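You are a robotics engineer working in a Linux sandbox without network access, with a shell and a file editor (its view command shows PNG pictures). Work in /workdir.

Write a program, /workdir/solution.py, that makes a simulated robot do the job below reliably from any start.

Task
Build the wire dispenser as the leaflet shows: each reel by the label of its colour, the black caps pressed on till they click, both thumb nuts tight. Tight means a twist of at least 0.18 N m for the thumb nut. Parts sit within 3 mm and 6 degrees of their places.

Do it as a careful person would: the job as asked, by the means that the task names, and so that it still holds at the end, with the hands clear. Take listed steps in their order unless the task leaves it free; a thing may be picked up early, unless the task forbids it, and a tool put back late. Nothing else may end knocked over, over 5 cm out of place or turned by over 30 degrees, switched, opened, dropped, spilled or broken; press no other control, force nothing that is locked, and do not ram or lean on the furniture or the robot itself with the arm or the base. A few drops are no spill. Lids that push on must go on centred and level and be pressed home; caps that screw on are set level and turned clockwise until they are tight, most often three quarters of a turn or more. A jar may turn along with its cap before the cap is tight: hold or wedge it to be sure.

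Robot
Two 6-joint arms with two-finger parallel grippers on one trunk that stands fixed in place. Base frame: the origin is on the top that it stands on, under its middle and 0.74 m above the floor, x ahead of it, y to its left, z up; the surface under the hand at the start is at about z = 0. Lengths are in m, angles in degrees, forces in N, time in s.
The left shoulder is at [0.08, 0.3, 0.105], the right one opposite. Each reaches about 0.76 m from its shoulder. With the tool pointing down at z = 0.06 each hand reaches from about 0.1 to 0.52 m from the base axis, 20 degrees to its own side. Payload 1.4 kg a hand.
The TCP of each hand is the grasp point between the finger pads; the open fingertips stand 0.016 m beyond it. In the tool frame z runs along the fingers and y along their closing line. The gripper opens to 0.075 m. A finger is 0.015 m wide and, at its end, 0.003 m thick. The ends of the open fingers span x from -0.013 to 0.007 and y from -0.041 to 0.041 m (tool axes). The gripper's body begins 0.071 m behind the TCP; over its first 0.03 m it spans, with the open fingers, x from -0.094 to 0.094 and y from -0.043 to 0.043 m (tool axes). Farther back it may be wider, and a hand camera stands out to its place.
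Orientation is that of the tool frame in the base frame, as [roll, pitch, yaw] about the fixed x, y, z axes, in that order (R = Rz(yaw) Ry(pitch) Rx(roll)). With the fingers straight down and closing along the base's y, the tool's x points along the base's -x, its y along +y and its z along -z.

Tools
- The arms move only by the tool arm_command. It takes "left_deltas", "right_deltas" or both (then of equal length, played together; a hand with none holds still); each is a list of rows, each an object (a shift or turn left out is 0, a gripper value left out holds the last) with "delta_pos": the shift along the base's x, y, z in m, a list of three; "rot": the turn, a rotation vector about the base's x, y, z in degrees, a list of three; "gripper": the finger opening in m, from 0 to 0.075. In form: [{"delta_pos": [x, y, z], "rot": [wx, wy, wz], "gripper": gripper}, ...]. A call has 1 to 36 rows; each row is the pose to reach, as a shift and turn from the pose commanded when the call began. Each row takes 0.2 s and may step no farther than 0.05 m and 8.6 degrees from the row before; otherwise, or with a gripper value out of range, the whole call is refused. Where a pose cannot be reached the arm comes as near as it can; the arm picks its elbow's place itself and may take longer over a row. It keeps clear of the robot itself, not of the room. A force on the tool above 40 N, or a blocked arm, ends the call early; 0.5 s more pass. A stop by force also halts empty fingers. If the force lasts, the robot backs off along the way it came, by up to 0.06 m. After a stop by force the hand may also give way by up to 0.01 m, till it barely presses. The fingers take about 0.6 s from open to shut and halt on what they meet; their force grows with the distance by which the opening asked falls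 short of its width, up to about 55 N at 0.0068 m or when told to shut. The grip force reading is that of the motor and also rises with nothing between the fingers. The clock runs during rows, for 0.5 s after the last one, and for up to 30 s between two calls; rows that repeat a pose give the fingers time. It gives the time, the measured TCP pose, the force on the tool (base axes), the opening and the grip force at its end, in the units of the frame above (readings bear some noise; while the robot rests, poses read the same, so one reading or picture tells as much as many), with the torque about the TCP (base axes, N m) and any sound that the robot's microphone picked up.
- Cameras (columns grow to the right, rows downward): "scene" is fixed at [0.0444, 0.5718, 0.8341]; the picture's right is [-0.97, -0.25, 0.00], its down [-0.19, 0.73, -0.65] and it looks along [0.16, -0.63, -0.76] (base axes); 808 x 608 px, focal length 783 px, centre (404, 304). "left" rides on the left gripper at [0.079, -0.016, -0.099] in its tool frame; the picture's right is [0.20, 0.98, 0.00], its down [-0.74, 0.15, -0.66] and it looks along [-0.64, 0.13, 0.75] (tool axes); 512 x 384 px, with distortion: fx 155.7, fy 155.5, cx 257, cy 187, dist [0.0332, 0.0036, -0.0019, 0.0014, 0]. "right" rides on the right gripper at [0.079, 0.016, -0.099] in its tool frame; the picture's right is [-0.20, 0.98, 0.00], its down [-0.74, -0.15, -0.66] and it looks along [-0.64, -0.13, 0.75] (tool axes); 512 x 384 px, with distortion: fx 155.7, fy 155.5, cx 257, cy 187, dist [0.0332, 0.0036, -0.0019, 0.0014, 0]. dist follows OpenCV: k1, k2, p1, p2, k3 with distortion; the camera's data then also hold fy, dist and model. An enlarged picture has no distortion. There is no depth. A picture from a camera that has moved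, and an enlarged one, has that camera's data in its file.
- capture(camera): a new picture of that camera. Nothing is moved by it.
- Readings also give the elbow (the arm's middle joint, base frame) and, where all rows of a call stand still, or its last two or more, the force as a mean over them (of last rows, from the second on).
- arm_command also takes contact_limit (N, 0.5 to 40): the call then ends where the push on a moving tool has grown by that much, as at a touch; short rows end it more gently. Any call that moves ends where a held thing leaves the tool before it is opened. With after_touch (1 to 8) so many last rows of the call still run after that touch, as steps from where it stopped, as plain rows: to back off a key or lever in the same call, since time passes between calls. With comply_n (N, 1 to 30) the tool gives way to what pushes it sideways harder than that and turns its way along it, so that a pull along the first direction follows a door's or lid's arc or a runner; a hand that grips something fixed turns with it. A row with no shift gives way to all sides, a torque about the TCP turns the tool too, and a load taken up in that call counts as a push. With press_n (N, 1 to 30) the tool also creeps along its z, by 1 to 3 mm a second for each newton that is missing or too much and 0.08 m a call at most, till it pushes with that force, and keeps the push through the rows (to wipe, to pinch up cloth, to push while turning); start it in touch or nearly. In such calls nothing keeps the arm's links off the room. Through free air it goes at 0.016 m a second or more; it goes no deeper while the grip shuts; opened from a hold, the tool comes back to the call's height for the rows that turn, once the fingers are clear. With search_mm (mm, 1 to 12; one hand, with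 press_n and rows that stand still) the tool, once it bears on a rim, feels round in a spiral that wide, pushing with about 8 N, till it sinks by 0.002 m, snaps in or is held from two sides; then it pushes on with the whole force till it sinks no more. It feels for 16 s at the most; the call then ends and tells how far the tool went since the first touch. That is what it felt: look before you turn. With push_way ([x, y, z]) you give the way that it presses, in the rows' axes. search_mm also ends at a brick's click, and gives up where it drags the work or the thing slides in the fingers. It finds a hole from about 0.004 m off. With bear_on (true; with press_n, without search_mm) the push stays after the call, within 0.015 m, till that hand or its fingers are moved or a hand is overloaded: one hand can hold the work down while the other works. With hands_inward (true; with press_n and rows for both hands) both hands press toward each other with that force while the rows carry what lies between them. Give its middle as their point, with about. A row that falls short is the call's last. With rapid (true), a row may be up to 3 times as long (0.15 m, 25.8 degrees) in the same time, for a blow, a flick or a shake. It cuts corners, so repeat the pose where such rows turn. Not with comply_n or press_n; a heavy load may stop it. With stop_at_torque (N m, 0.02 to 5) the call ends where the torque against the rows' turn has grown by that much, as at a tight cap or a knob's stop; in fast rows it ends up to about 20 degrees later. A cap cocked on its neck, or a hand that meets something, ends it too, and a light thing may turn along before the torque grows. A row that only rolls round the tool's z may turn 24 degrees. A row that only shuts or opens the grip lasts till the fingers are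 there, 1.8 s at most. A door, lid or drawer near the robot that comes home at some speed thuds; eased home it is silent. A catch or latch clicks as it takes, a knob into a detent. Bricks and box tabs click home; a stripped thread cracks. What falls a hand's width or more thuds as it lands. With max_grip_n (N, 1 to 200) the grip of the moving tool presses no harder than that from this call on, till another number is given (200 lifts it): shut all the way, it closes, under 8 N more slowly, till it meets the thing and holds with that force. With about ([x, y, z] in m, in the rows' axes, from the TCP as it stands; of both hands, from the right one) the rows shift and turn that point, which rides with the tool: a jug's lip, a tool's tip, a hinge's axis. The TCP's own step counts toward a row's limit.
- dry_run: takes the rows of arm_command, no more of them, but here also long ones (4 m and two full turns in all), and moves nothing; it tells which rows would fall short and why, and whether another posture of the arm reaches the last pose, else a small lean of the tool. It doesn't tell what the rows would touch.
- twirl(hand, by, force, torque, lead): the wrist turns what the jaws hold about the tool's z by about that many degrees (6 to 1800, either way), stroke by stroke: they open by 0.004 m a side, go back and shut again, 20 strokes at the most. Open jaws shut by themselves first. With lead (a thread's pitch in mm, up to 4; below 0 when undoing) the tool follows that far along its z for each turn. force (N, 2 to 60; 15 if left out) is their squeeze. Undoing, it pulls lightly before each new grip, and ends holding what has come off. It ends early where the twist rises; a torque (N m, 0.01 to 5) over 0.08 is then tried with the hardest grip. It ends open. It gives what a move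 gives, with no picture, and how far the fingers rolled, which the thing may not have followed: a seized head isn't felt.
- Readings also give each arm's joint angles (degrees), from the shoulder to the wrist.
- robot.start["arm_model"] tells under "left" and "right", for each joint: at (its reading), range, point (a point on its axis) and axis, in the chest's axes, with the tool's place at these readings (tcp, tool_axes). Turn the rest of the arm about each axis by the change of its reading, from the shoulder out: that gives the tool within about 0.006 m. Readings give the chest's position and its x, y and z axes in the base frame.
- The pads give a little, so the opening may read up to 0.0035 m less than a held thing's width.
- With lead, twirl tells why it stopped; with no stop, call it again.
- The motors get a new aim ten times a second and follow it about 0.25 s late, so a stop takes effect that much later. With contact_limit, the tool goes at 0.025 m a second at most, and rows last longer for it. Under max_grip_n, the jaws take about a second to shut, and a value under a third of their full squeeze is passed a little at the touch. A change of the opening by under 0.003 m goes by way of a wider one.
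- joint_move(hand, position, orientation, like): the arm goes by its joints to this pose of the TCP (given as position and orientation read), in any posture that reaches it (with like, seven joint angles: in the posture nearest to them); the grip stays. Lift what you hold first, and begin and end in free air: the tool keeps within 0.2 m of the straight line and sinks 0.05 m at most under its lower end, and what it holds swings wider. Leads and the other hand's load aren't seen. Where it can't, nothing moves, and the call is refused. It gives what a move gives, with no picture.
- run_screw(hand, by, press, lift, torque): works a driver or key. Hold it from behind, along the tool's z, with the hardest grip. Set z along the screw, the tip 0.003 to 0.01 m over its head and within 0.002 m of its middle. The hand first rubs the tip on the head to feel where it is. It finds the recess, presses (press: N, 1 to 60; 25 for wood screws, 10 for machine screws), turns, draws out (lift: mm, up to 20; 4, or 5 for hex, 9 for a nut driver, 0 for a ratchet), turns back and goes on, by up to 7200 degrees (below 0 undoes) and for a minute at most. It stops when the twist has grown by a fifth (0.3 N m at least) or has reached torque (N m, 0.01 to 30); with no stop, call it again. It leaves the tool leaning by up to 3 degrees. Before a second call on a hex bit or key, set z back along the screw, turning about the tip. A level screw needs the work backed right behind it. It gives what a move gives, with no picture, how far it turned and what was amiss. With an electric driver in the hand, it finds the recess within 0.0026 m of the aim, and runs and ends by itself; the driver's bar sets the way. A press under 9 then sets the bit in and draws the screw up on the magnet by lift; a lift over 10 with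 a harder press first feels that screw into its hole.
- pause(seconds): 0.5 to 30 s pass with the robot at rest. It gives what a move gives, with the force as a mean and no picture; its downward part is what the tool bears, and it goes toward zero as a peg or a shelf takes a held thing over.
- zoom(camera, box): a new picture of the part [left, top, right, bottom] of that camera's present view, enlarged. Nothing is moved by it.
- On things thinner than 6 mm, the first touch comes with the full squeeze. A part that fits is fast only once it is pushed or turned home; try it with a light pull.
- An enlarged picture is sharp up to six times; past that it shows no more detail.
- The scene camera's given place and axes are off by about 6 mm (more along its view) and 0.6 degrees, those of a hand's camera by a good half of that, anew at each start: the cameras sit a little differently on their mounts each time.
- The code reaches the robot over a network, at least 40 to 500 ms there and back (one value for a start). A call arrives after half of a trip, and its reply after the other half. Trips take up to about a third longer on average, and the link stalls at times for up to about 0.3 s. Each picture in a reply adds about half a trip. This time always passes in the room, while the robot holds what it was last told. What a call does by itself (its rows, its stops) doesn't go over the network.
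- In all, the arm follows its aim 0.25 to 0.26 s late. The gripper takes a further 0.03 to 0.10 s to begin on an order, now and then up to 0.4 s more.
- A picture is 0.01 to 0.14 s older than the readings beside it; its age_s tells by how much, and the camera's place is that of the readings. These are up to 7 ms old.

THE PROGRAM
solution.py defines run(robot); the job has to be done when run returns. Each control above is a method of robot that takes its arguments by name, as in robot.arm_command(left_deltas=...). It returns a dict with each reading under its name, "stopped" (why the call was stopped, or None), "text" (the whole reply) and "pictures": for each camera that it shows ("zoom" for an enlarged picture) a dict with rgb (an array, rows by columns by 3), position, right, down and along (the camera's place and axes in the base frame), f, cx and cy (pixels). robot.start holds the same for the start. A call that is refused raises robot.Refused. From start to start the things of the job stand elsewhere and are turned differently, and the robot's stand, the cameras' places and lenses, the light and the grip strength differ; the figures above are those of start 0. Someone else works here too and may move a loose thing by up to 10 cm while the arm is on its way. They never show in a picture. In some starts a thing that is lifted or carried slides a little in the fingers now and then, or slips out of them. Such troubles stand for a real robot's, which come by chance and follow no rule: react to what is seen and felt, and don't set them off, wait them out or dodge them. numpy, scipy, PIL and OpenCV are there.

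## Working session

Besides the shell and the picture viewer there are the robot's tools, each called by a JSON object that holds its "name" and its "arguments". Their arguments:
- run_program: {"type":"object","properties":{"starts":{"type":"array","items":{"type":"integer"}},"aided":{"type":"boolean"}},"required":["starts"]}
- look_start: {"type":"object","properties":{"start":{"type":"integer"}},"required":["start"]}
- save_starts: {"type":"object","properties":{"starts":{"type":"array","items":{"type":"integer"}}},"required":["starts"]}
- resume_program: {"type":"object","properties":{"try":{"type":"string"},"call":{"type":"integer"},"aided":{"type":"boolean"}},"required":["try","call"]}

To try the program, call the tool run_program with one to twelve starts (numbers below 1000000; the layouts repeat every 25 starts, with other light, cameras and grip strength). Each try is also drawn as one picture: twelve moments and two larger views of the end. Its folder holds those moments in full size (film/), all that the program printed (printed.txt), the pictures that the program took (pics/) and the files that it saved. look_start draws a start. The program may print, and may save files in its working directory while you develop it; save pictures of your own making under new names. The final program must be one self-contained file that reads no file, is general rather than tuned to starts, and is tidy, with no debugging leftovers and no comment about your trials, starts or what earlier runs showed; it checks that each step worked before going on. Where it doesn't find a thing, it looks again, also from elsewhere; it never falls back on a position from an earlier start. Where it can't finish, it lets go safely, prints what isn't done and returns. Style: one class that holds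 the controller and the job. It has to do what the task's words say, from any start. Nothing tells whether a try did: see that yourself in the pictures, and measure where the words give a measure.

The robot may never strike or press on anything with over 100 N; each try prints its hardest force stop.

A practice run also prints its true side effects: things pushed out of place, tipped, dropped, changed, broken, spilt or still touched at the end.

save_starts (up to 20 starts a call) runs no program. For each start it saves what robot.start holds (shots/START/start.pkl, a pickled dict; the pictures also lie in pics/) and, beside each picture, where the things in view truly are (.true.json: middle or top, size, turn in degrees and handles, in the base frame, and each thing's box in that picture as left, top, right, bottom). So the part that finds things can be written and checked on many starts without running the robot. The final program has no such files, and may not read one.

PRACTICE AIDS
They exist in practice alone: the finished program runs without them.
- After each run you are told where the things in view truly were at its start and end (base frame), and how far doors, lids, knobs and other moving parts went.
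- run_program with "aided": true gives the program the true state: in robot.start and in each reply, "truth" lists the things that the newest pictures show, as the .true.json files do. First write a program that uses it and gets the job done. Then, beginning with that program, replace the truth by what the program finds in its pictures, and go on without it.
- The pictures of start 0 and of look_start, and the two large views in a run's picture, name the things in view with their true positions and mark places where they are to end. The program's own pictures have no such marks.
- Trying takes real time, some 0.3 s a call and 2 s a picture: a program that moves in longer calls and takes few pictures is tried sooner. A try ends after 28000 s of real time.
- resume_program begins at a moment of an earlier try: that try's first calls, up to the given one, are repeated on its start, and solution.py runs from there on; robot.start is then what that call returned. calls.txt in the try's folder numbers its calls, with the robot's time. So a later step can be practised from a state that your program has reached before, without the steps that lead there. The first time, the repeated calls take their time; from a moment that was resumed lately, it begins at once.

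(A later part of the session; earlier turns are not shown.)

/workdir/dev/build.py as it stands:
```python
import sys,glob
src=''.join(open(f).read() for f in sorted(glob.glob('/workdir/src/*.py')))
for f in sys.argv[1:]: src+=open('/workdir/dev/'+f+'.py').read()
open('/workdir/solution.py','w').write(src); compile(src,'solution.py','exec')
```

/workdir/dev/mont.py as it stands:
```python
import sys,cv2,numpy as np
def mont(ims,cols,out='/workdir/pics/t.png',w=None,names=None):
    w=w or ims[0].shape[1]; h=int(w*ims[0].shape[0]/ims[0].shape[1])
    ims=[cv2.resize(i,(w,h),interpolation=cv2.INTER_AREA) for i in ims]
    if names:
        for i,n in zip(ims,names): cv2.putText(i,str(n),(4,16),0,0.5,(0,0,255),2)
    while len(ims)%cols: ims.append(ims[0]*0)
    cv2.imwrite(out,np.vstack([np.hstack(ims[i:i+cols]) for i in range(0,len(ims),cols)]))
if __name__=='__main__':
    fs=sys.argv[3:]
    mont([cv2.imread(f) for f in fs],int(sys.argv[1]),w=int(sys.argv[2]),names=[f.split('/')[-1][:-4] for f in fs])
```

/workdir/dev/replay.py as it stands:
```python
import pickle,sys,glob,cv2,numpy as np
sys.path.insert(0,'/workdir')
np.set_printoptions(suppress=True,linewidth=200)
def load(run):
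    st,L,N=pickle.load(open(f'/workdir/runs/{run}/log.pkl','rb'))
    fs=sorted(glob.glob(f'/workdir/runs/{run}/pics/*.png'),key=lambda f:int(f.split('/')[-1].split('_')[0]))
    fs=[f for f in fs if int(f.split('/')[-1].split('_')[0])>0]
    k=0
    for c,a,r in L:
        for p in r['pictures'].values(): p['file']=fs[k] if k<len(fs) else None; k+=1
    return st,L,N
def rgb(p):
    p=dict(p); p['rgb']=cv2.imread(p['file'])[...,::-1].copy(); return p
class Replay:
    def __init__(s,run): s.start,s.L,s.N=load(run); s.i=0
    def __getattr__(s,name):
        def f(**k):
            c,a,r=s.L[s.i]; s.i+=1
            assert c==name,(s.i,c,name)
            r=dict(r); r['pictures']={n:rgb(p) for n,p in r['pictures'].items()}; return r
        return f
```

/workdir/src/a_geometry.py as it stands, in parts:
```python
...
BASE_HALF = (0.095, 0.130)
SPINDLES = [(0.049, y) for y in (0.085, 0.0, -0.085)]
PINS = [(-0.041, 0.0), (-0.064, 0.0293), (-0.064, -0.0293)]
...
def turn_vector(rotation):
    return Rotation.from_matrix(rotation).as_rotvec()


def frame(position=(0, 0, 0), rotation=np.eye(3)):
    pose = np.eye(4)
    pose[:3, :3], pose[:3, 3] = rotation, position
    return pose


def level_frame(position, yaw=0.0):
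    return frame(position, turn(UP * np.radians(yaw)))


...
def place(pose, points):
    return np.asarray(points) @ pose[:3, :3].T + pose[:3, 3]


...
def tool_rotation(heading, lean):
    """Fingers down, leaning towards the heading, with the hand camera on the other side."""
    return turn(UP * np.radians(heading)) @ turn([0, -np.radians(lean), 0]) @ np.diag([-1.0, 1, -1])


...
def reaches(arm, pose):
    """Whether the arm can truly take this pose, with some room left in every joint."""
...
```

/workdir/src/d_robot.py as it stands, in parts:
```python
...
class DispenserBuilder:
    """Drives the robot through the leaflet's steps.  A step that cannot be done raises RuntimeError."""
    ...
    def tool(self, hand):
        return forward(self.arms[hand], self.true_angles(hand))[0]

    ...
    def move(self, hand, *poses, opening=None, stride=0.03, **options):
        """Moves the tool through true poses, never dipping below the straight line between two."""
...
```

View /workdir/pics/t.png

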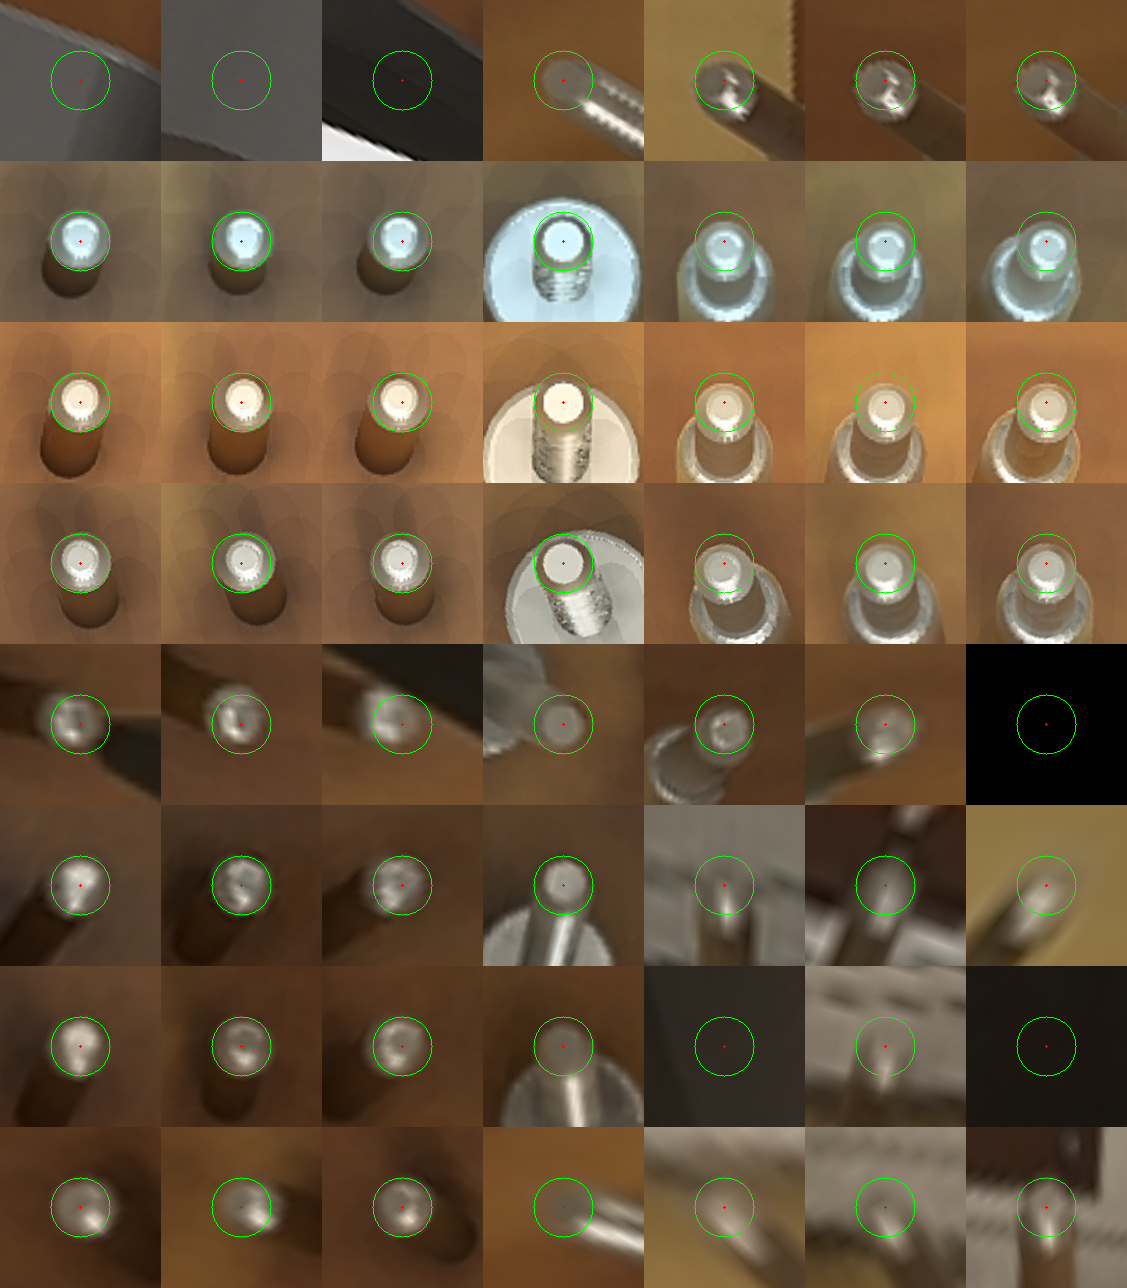

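```bash
cd /workdir
sed -i 's/SPINDLES = \[(0.049, y)/SPINDLES = [(0.048, y)/; s/0.0293/0.029/g' src/a_geometry.py
python3 - <<'E'
import json,glob,numpy as np,pickle,sys
sys.path.insert(0,'/workdir'); import solution as S
T={}
for n in range(25):
    things={}
    for f in glob.glob(f'/workdir/shots/{n}/pics/*.true.json'):
        for t in json.load(open(f))['things']: things[(t['name'],tuple(t['centre']))]=t
    T[n]=[t for t in things.values() if any(k in t['name'] for k in('washer','reel','roller','cap','nut'))]
    far=[];near=[]
    for t in T[n]:
        c=np.array(t['centre'][:2]); d=[np.linalg.norm(c-[.06,y]) for y in(-.3,.3)]
        nm=t['name'].split()[-1]
        if min(d)>.47 or c[0]>.5 or nm=='guard': far.append(f"{nm}({c[0]:.2f},{c[1]:.2f}|{min(d):.2f}"+(f",{t['yaw']:.0f})" if nm=='guard' else ')'))
        if min(d)<.16 or np.linalg.norm(c)<.15: near.append(f"{nm}({c[0]:.2f},{c[1]:.2f}|{min(d):.2f})")
    P=np.array([t['centre'][:2] for t in T[n] if 'guard' not in t['name']]); R=np.array([t['size'][0]/2 for t in T[n] if 'guard' not in t['name']])
    G=np.linalg.norm(P[:,None]-P,axis=2)-R[:,None]-R+np.eye(len(R))*9
    print(n,len(T[n]),'gap %.3f'%G.min(),' '.join(far),' NEAR',' '.join(near))
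pickle.dump(T,open('dev/layouts.pkl','wb'))
E
```

```text
0 15 gap 0.026 reel(0.56,0.21|0.51) guard(0.47,-0.34|0.41,-90)  NEAR washer(0.11,0.18|0.13) reel(0.13,-0.04|0.27)
1 14 gap 0.036 guard(0.50,-0.27|0.44,-100)  NEAR roller(0.21,-0.26|0.16)
2 15 gap 0.048 reel(0.55,0.01|0.57) guard(0.46,-0.58|0.49,-63)  NEAR cap(0.17,-0.32|0.12)
3 15 gap 0.023 guard(0.51,-0.45|0.47,-62)  NEAR reel(0.10,0.12|0.19) cap(0.21,-0.31|0.15)
4 15 gap 0.039 guard(0.47,-0.43|0.43,-85)  NEAR roller(0.15,-0.32|0.09) roller(0.13,-0.39|0.12)
5 15 gap 0.019 reel(0.54,0.13|0.51) guard(0.46,-0.44|0.43,-99)  NEAR roller(0.18,-0.32|0.13) reel(0.15,0.03|0.28) roller(0.19,-0.38|0.16)
6 15 gap 0.029 reel(0.59,0.26|0.53) guard(0.45,-0.29|0.39,-82)  NEAR 
7 15 gap 0.026 reel(0.63,0.13|0.60) guard(0.46,-0.43|0.42,-97)  NEAR washer(0.19,-0.23|0.15) roller(0.15,-0.35|0.10)
8 14 gap 0.031 guard(0.48,-0.35|0.43,-100)  NEAR roller(0.20,-0.24|0.15) cap(0.17,-0.29|0.11)
9 15 gap 0.025 washer(0.66,0.08|0.64) guard(0.47,-0.43|0.43,-96)  NEAR roller(0.19,-0.25|0.14)
10 15 gap 0.038 reel(0.59,0.24|0.53) roller(0.58,-0.41|0.53) guard(0.44,-0.34|0.39,-93)  NEAR nut(0.15,-0.40|0.13)
11 15 gap 0.032 reel(0.55,0.25|0.49) guard(0.48,-0.35|0.43,-118)  NEAR 
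12 15 gap 0.022 washer(0.61,0.24|0.56) guard(0.47,-0.31|0.41,-92)  NEAR 
13 15 gap 0.032 reel(0.59,0.25|0.54) guard(0.43,-0.26|0.37,-98)  NEAR washer(0.13,0.22|0.11)
14 14 gap 0.024 guard(0.47,-0.38|0.42,-89)  NEAR washer(0.15,-0.19|0.14) roller(0.20,-0.28|0.14) nut(0.21,-0.33|0.15)
15 15 gap 0.030 reel(0.47,-0.03|0.49) guard(0.48,-0.58|0.51,-99)  NEAR reel(0.10,0.01|0.29) cap(0.19,-0.36|0.15)
16 14 gap 0.026 reel(0.59,0.14|0.55) guard(0.48,-0.44|0.44,-83)  NEAR cap(0.19,-0.35|0.14)
17 15 gap 0.025 roller(0.49,-0.08|0.48) guard(0.46,-0.47|0.43,-87)  NEAR nut(0.22,-0.32|0.16)
18 14 gap 0.030 reel(0.45,-0.00|0.49) guard(0.47,-0.46|0.44,-90)  NEAR cap(0.18,-0.28|0.13)
19 15 gap 0.054 roller(0.55,-0.38|0.50) roller(0.50,-0.14|0.47) guard(0.46,-0.38|0.41,-89)  NEAR roller(0.13,-0.07|0.24) washer(0.16,0.18|0.15) cap(0.12,-0.17|0.15)
20 15 gap 0.037 reel(0.52,0.23|0.47) guard(0.46,-0.36|0.40,-89)  NEAR nut(0.14,-0.25|0.09)
21 15 gap 0.037 roller(0.60,-0.27|0.54) guard(0.46,-0.22|0.40,-86)  NEAR nut(0.20,-0.29|0.14)
22 15 gap 0.032 washer(0.56,0.21|0.50) roller(0.59,-0.38|0.53) washer(0.48,0.09|0.47) guard(0.44,-0.35|0.39,-78)  NEAR nut(0.13,-0.26|0.08)
23 15 gap 0.027 reel(0.62,0.28|0.56) guard(0.47,-0.23|0.42,-90)  NEAR washer(0.15,0.21|0.13)
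24 15 gap 0.035 washer(0.48,0.07|0.48) roller(0.55,-0.55|0.54) guard(0.48,-0.57|0.50,-93)  NEAR washer(0.14,-0.23|0.11) reel(0.13,0.03|0.28) roller(0.20,-0.38|0.16)
```

```bash
cd /workdir && cat > dev/probe2.py <<'E'

def run(robot):
    s=DispenserBuilder(robot); h='right'; arm=s.arms[h]
    s.move(h,frame([.28,-.3,.1],tool_rotation(0,0)))
    res=[]; shown=0
    for az in (0,45,-45):
      for lean in (-35,-20,-10,0,15,25):
        for rel in (0,45,70,90,110,-45,-70,-90,-110):
            if az and (lean in(-10,25) or abs(rel) in (45,70)): continue
            poses=[];keys=[]
            for z in (.018,.07):
              for r in (.24,.21,.19,.17,.15,.135,.12,.105,.09,.08)[::1 if z<.02 else -1]:
                p=frame(place(level_frame(arm.points[0]*[1,1,0],az),(r,0,z)),tool_rotation(az+rel,lean)); poses.append(p); keys.append((az,lean,rel,r,z,reaches(arm,p)))
            st=s.tool(h)
            rows=[{"delta_pos":(p[:3,3]-st[:3,3]).tolist(),"rot":np.degrees(turn_vector(p[:3,:3]@st[:3,:3].T)).tolist()} for p in poses]
            try: r=robot.dry_run(right_deltas=rows)
            except robot.Refused as e: r={'text':'REFUSED '+str(e)}
            if shown<2: print({k:v for k,v in r.items()}); shown+=1
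            res.append((keys,r['text']))
    import pickle; pickle.dump(res,open('dry.pkl','wb'))
E
python3 dev/build.py probe2 hook
```

```text
(no output)
```

{"name": "run_program", "arguments": {"starts": [21], "aided": true}}

```text
start 21: the program ran to its end; ended at 24 s after 95 calls; force stops 0; side effects: none; picture: runs/008_start21/film.png
truly, at the start (base frame, m): felt washer middle [0.338, 0.292, 0.004], turned 40.0 degrees; blue wire reel middle [0.286, 0.412, 0.015], turned 167.0 degrees; nylon roller middle [0.6, -0.27, 0.007], turned -102.0 degrees; felt washer middle [0.359, 0.218, 0.004], turned 104.0 degrees; green wire reel middle [0.409, 0.392, 0.015], turned 158.0 degrees; nylon roller middle [0.208, -0.062, 0.007], turned -45.0 degrees; felt washer middle [0.476, 0.247, 0.004], turned -79.0 degrees; red wire reel middle [0.254, 0.209, 0.015], turned 9.0 degrees; nylon roller middle [0.315, -0.311, 0.007], turned 138.0 degrees; roller guard middle [0.455, -0.222, 0.015], turned -86.0 degrees; spindle cap middle [0.257, -0.126, 0.008], turned 1.0 degrees; spindle cap middle [0.391, -0.231, 0.008], turned -104.0 degrees; spindle cap middle [0.333, -0.149, 0.008], turned 80.0 degrees; thumb nut middle [0.198, -0.286, 0.007], turned -145.0 degrees; thumb nut middle [0.439, -0.341, 0.007], turned -141.0 degrees; wooden rest middle [0.455, -0.222, 0.006], turned -86.0 degrees
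truly, at the end (base frame, m): felt washer middle [0.338, 0.292, 0.004], turned 40.0 degrees; blue wire reel middle [0.286, 0.412, 0.015], turned 167.0 degrees; nylon roller middle [0.6, -0.27, 0.007], turned -102.0 degrees; felt washer middle [0.359, 0.218, 0.004], turned 104.0 degrees; green wire reel middle [0.409, 0.392, 0.015], turned 158.0 degrees; nylon roller middle [0.208, -0.062, 0.007], turned -45.0 degrees; felt washer middle [0.476, 0.247, 0.004], turned -79.0 degrees; red wire reel middle [0.254, 0.209, 0.015], turned 9.0 degrees; nylon roller middle [0.315, -0.311, 0.007], turned 138.0 degrees; roller guard middle [0.455, -0.222, 0.015], turned -86.0 degrees; spindle cap middle [0.257, -0.126, 0.008], turned 1.0 degrees; spindle cap middle [0.391, -0.231, 0.008], turned -104.0 degrees; spindle cap middle [0.333, -0.149, 0.008], turned 80.0 degrees; thumb nut middle [0.198, -0.286, 0.007], turned -145.0 degrees; thumb nut middle [0.439, -0.341, 0.007], turned -141.0 degrees; wooden rest middle [0.455, -0.222, 0.006], turned -86.0 degrees
 guard', 'centre': [0.455, -0.222, 0.015], 'size': [0.156, 0.034, 0.006], 'yaw': -86.0, 'tilt': 0, 'foot_top_z': [0.012, 0.018]}, {'name': 'spindle cap', 'centre': [0.257, -0.126, 0.008], 'size': [0.022, 0.022, 0.016], 'yaw': 1.0, 'tilt': 0, 'foot_top_z': [0.0, 0.016]}, {'name': 'spindle cap', 'centre': [0.391, -0.231, 0.008], 'size': [0.022, 0.022, 0.016], 'yaw': -104.0, 'tilt': 0, 'foot_top_z': [0.0, 0.016]}, {'name': 'spindle cap', 'centre': [0.333, -0.149, 0.008], 'size': [0.022, 0.022, 0.016], 'yaw': 80.0, 'tilt': 0, 'foot_top_z': [0.0, 0.016]}, {'name': 'thumb nut', 'centre': [0.198, -0.286, 0.007], 'size': [0.026, 0.025, 0.014], 'yaw': -145.0, 'tilt': 0, 'foot_top_z': [0.0, 0.014]}, {'name': 'thumb nut', 'centre':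 [0.439, -0.341, 0.007], 'size': [0.026, 0.025, 0.014], 'yaw': -141.0, 'tilt': 0, 'foot_top_z': [0.0, 0.014]}, {'name': 'wooden rest', 'centre': [0.455, -0.222, 0.006], 'size': [0.1, 0.056, 0.012], 'yaw': -86.0, 'tilt': 0, 'foot_top_z': [0.0, 0.012]}], 'pictures': {}}
............................................................................................................................................................................................................................................................................................................................................................................................................................................................................................................................................................................................................................................................................................................................................................................................................................................................................................................................................................................................................................................................................................................................................................................................................................................................................................................................................................................................................................................................................................................................................................
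```

```bash
cd /workdir && head -c 600 runs/008_start21/printed.txt; echo; python3 - <<'E'
import pickle,re
res=pickle.load(open('runs/008_start21/dry.pkl','rb'))
print(res[0][1][:900]); print(res[30][1][:900]); print(res[45][1][:1200])
E
```

```text
{'stopped': None, 'text': "right hand would fall short: row 9, 10, 11, 19, 20 (row 9: the arm would meet the robot's body; short by 0.006 m and 0.0 degrees; no clear posture reaches the last pose from here; it does with the tool turned by [9.0, -11.0, -6.0] degrees about the base axes)", 'right hand would fall short': "row 9, 10, 11, 19, 20 (row 9: the arm would meet the robot's body; short by 0.006 m and 0.0 degrees; no clear posture reaches the last pose from here; it does with the tool turned by [9.0, -11.0, -6.0] degrees about the base axes)", 'truth': [{'name': 'felt washer', 'centre': [0
right hand would fall short: row 9, 10, 11, 19, 20 (row 9: the arm would meet the robot's body; short by 0.006 m and 0.0 degrees; no clear posture reaches the last pose from here; it does with the tool turned by [9.0, -11.0, -6.0] degrees about the base axes)
right hand would fall short: row 7, 8, 9, 10, 11, 12, 13, 14, 15 (row 7: the arm would meet the robot's body; short by 0.009 m and 0.0 degrees; another posture of the arm reaches the last pose)
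right hand would fall short: row 3, 4, 5, 6, 7, 8, 9, 10, 11, 12, 13, 14, 15, 16, 17, 18, 19 (row 3: the arm would meet the robot's body; short by 0.011 m and 0.0 degrees; another posture of the arm reaches the last pose)
```

```bash
cd /workdir && python3 - <<'E'
import pickle,re
res=pickle.load(open('runs/008_start21/dry.pkl','rb'))
print('r: .24 .21 .19 .17 .15 .135 .12 .105 .09 .08 ; X=short, o=ok, lower/upper: my reaches() false -> x / ?')
for keys,t in res:
    m=re.search(r'fall short: row ([\d, ]+)',t); bad={int(x)-1 for x in m.group(1).replace(',',' ').split()} if m else set()
    c=[('X' if k[5] else 'x') if i in bad else ('o' if k[5] else '?') for i,k in enumerate(keys)]
    if keys[0][0]==-45: continue
    why=re.search(r'\(row \d+: ([^;]*)',t)
    print(keys[0][:3],''.join(c[:10]),''.join(c[10:][::-1]),why.group(1)[:40] if why and 'body' not in why.group(1) else '', t[:40] if not m else '')
E
```

```text
r: .24 .21 .19 .17 .15 .135 .12 .105 .09 .08 ; X=short, o=ok, lower/upper: my reaches() false -> x / ?
(0, -35, 0) ooooooooXX xx??oooooX  
(0, -35, 45) ooooooooXX ?oooooooXX  
(0, -35, 70) ooooooooXX oooooooXXX  
(0, -35, 90) oooooooXXX oooooXXXXX  
(0, -35, 110) oooooXXXXX ooooXXXXXX  
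(0, -35, -45) oooooooooo ?ooooooooX  
(0, -35, -70) oooooooooX ooooooXXXX  
(0, -35, -90) oooooooXXX oooooXXXXX  
(0, -35, -110) ooooooXXXX oooooXXXXX  
(0, -20, 0) ooooooXXXX oooooooXXX  
(0, -20, 45) ooooooXXXX ooooooooXX  
(0, -20, 70) ooooooooXX ooooooXXXX  
(0, -20, 90) oooooooXXX oooooXXXXX  
(0, -20, 110) oooooXXXXX oooooXXXXX  
(0, -20, -45) oooooooooo ooooooooXX  
(0, -20, -70) ooooooooXX ooooooXXXX  
(0, -20, -90) ooooooXXXX oooooXXXXX  
(0, -20, -110) oooooXXXXX oooooXXXXX  
(0, -10, 0) oooooXXXXX ooooooXXXX  
(0, -10, 45) ooooooXXXX oooooooXXX  
(0, -10, 70) oooooooXXX oooooXXXXX  
(0, -10, 90) ooooooXXXX oooooXXXXX  
(0, -10, 110) oooooXXXXX ooooXXXXXX  
(0, -10, -45) oooooooooX ooooooooXX  
(0, -10, -70) oooooooXXX ooooooXXXX  
(0, -10, -90) ooooooXXXX oooooXXXXX  
(0, -10, -110) ooooooXXXX ooooXXXXXX  
(0, 0, 0) ooooXXXXXX ooooXXXXXX  
(0, 0, 45) ooooooXXXX oooooooXXX  
(0, 0, 70) ooooooXXXX oooooXXXXX  
(0, 0, 90) ooooooXXXX oooooXXXXX  
(0, 0, 110) oooooXXXXX ooooXXXXXX  
(0, 0, -45) ooooooooXX oooooooXXX  
(0, 0, -70) ooooooXXXX oooooXXXXX  
(0, 0, -90) ooooooXXXX oooooXXXXX  
(0, 0, -110) oooooXXXXX oooooXXXXX  
(0, 15, 0) ooXXXXXXXX ooXXXXXXXX  
(0, 15, 45) ooooooXXXX oooooXXXXX  
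(0, 15, 70) ooooooXXXX ooooXXXXXX  
(0, 15, 90) ooooooXXXX oooooXXXXX  
(0, 15, 110) oooooXXXXX oooooXXXXx  
(0, 15, -45) oooooooXXX ooooooXXXX  
(0, 15, -70) ooooooXXXX oooooXXXXX  
(0, 15, -90) ooooooXXXX oooooXXXXX  
(0, 15, -110) oooooXXXXX oooooXXXXx  
(0, 25, 0) ooXXXXxxxx oXXXXXXXXX  
(0, 25, 45) oooooooXXX ooooXXXXXX  
(0, 25, 70) ooooooXXXX ooooXXXXXX  
(0, 25, 90) ooooooXXXx oooooXXXXx  
(0, 25, 110) ?xxxxxxxxx xxxxxxxxxx joint 6 at its end (1 is at the shoulder 
(0, 25, -45) oooooooXXX ooooXXXXXX  
(0, 25, -70) ooooooXXXX ooooXXXXXX  
(0, 25, -90) ooooooXXXx ooooooXXXx  
(0, 25, -110) ?xxxxxxxxx ?xxxxxxxxx joint 6 at its end (1 is at the shoulder 
(45, -35, 0) ooooooooXX xx??ooXXXX  
(45, -35, 90) ooooXXXXXX oooooXXXXX  
(45, -35, 110) oooXXXXXXX oooXXXXXXX  
(45, -35, -90) oooooooXXX oooooXXXXX  
(45, -35, -110) ooooooXXXX ooooXXXXXX  
(45, -20, 0) ooooooXXXX oooooooXXX  
(45, -20, 90) ooooXXXXXX oooooXXXXX  
(45, -20, 110) oooXXXXXXX oooXXXXXXX  
(45, -20, -90) ooooooXXXX oooooXXXXX  
(45, -20, -110) ooooooXXXX ooooXXXXXX  
(45, 0, 0) ooooXXXXXX ooooXXXXXX  
(45, 0, 90) oooooXXXXX ooooooXXXX  
(45, 0, 110) ooooXXXXXX oooooXXXXX  
(45, 0, -90) ooooooXXXX oooooXXXXX  
(45, 0, -110) oooooXXXXX ooooXXXXXX  
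(45, 15, 0) ooXXXXXXXX ooXXXXXXXX  
(45, 15, 90) oooooXXXXX ooooooXXXX  
(45, 15, 110) oooooXXXXX oooooXXXXx  
(45, 15, -90) oooooXXXXX ooooooXXXX  
(45, 15, -110) oooooXXXXX oooooXXXXx  
```

```bash
cd /workdir
python3 - <<'E'
import sys; sys.path.insert(0,'/workdir/dev')
from replay import *
from mont import mont
ims=[];nm=[]
for n in (7,8):
    st,L,N=load(f'007_start{n}')
    for x in N[1:]:
        if x['what']=='down': continue
        p=list(L[x['call']-1][2]['pictures'].values())[0]; ims.append(cv2.imread(p['file'])); nm.append(x['what']+' '+x['name'])
st,L,N=load(f'007_start1')
for x in N[1:]:
    if x['what']=='table':
        p=list(L[x['call']-1][2]['pictures'].values())[0]; ims.append(cv2.imread(p['file'])); nm.append(x['what']+' '+x['name'])
mont(ims,7,w=280,names=nm)
E
```

```text
(no output)
```

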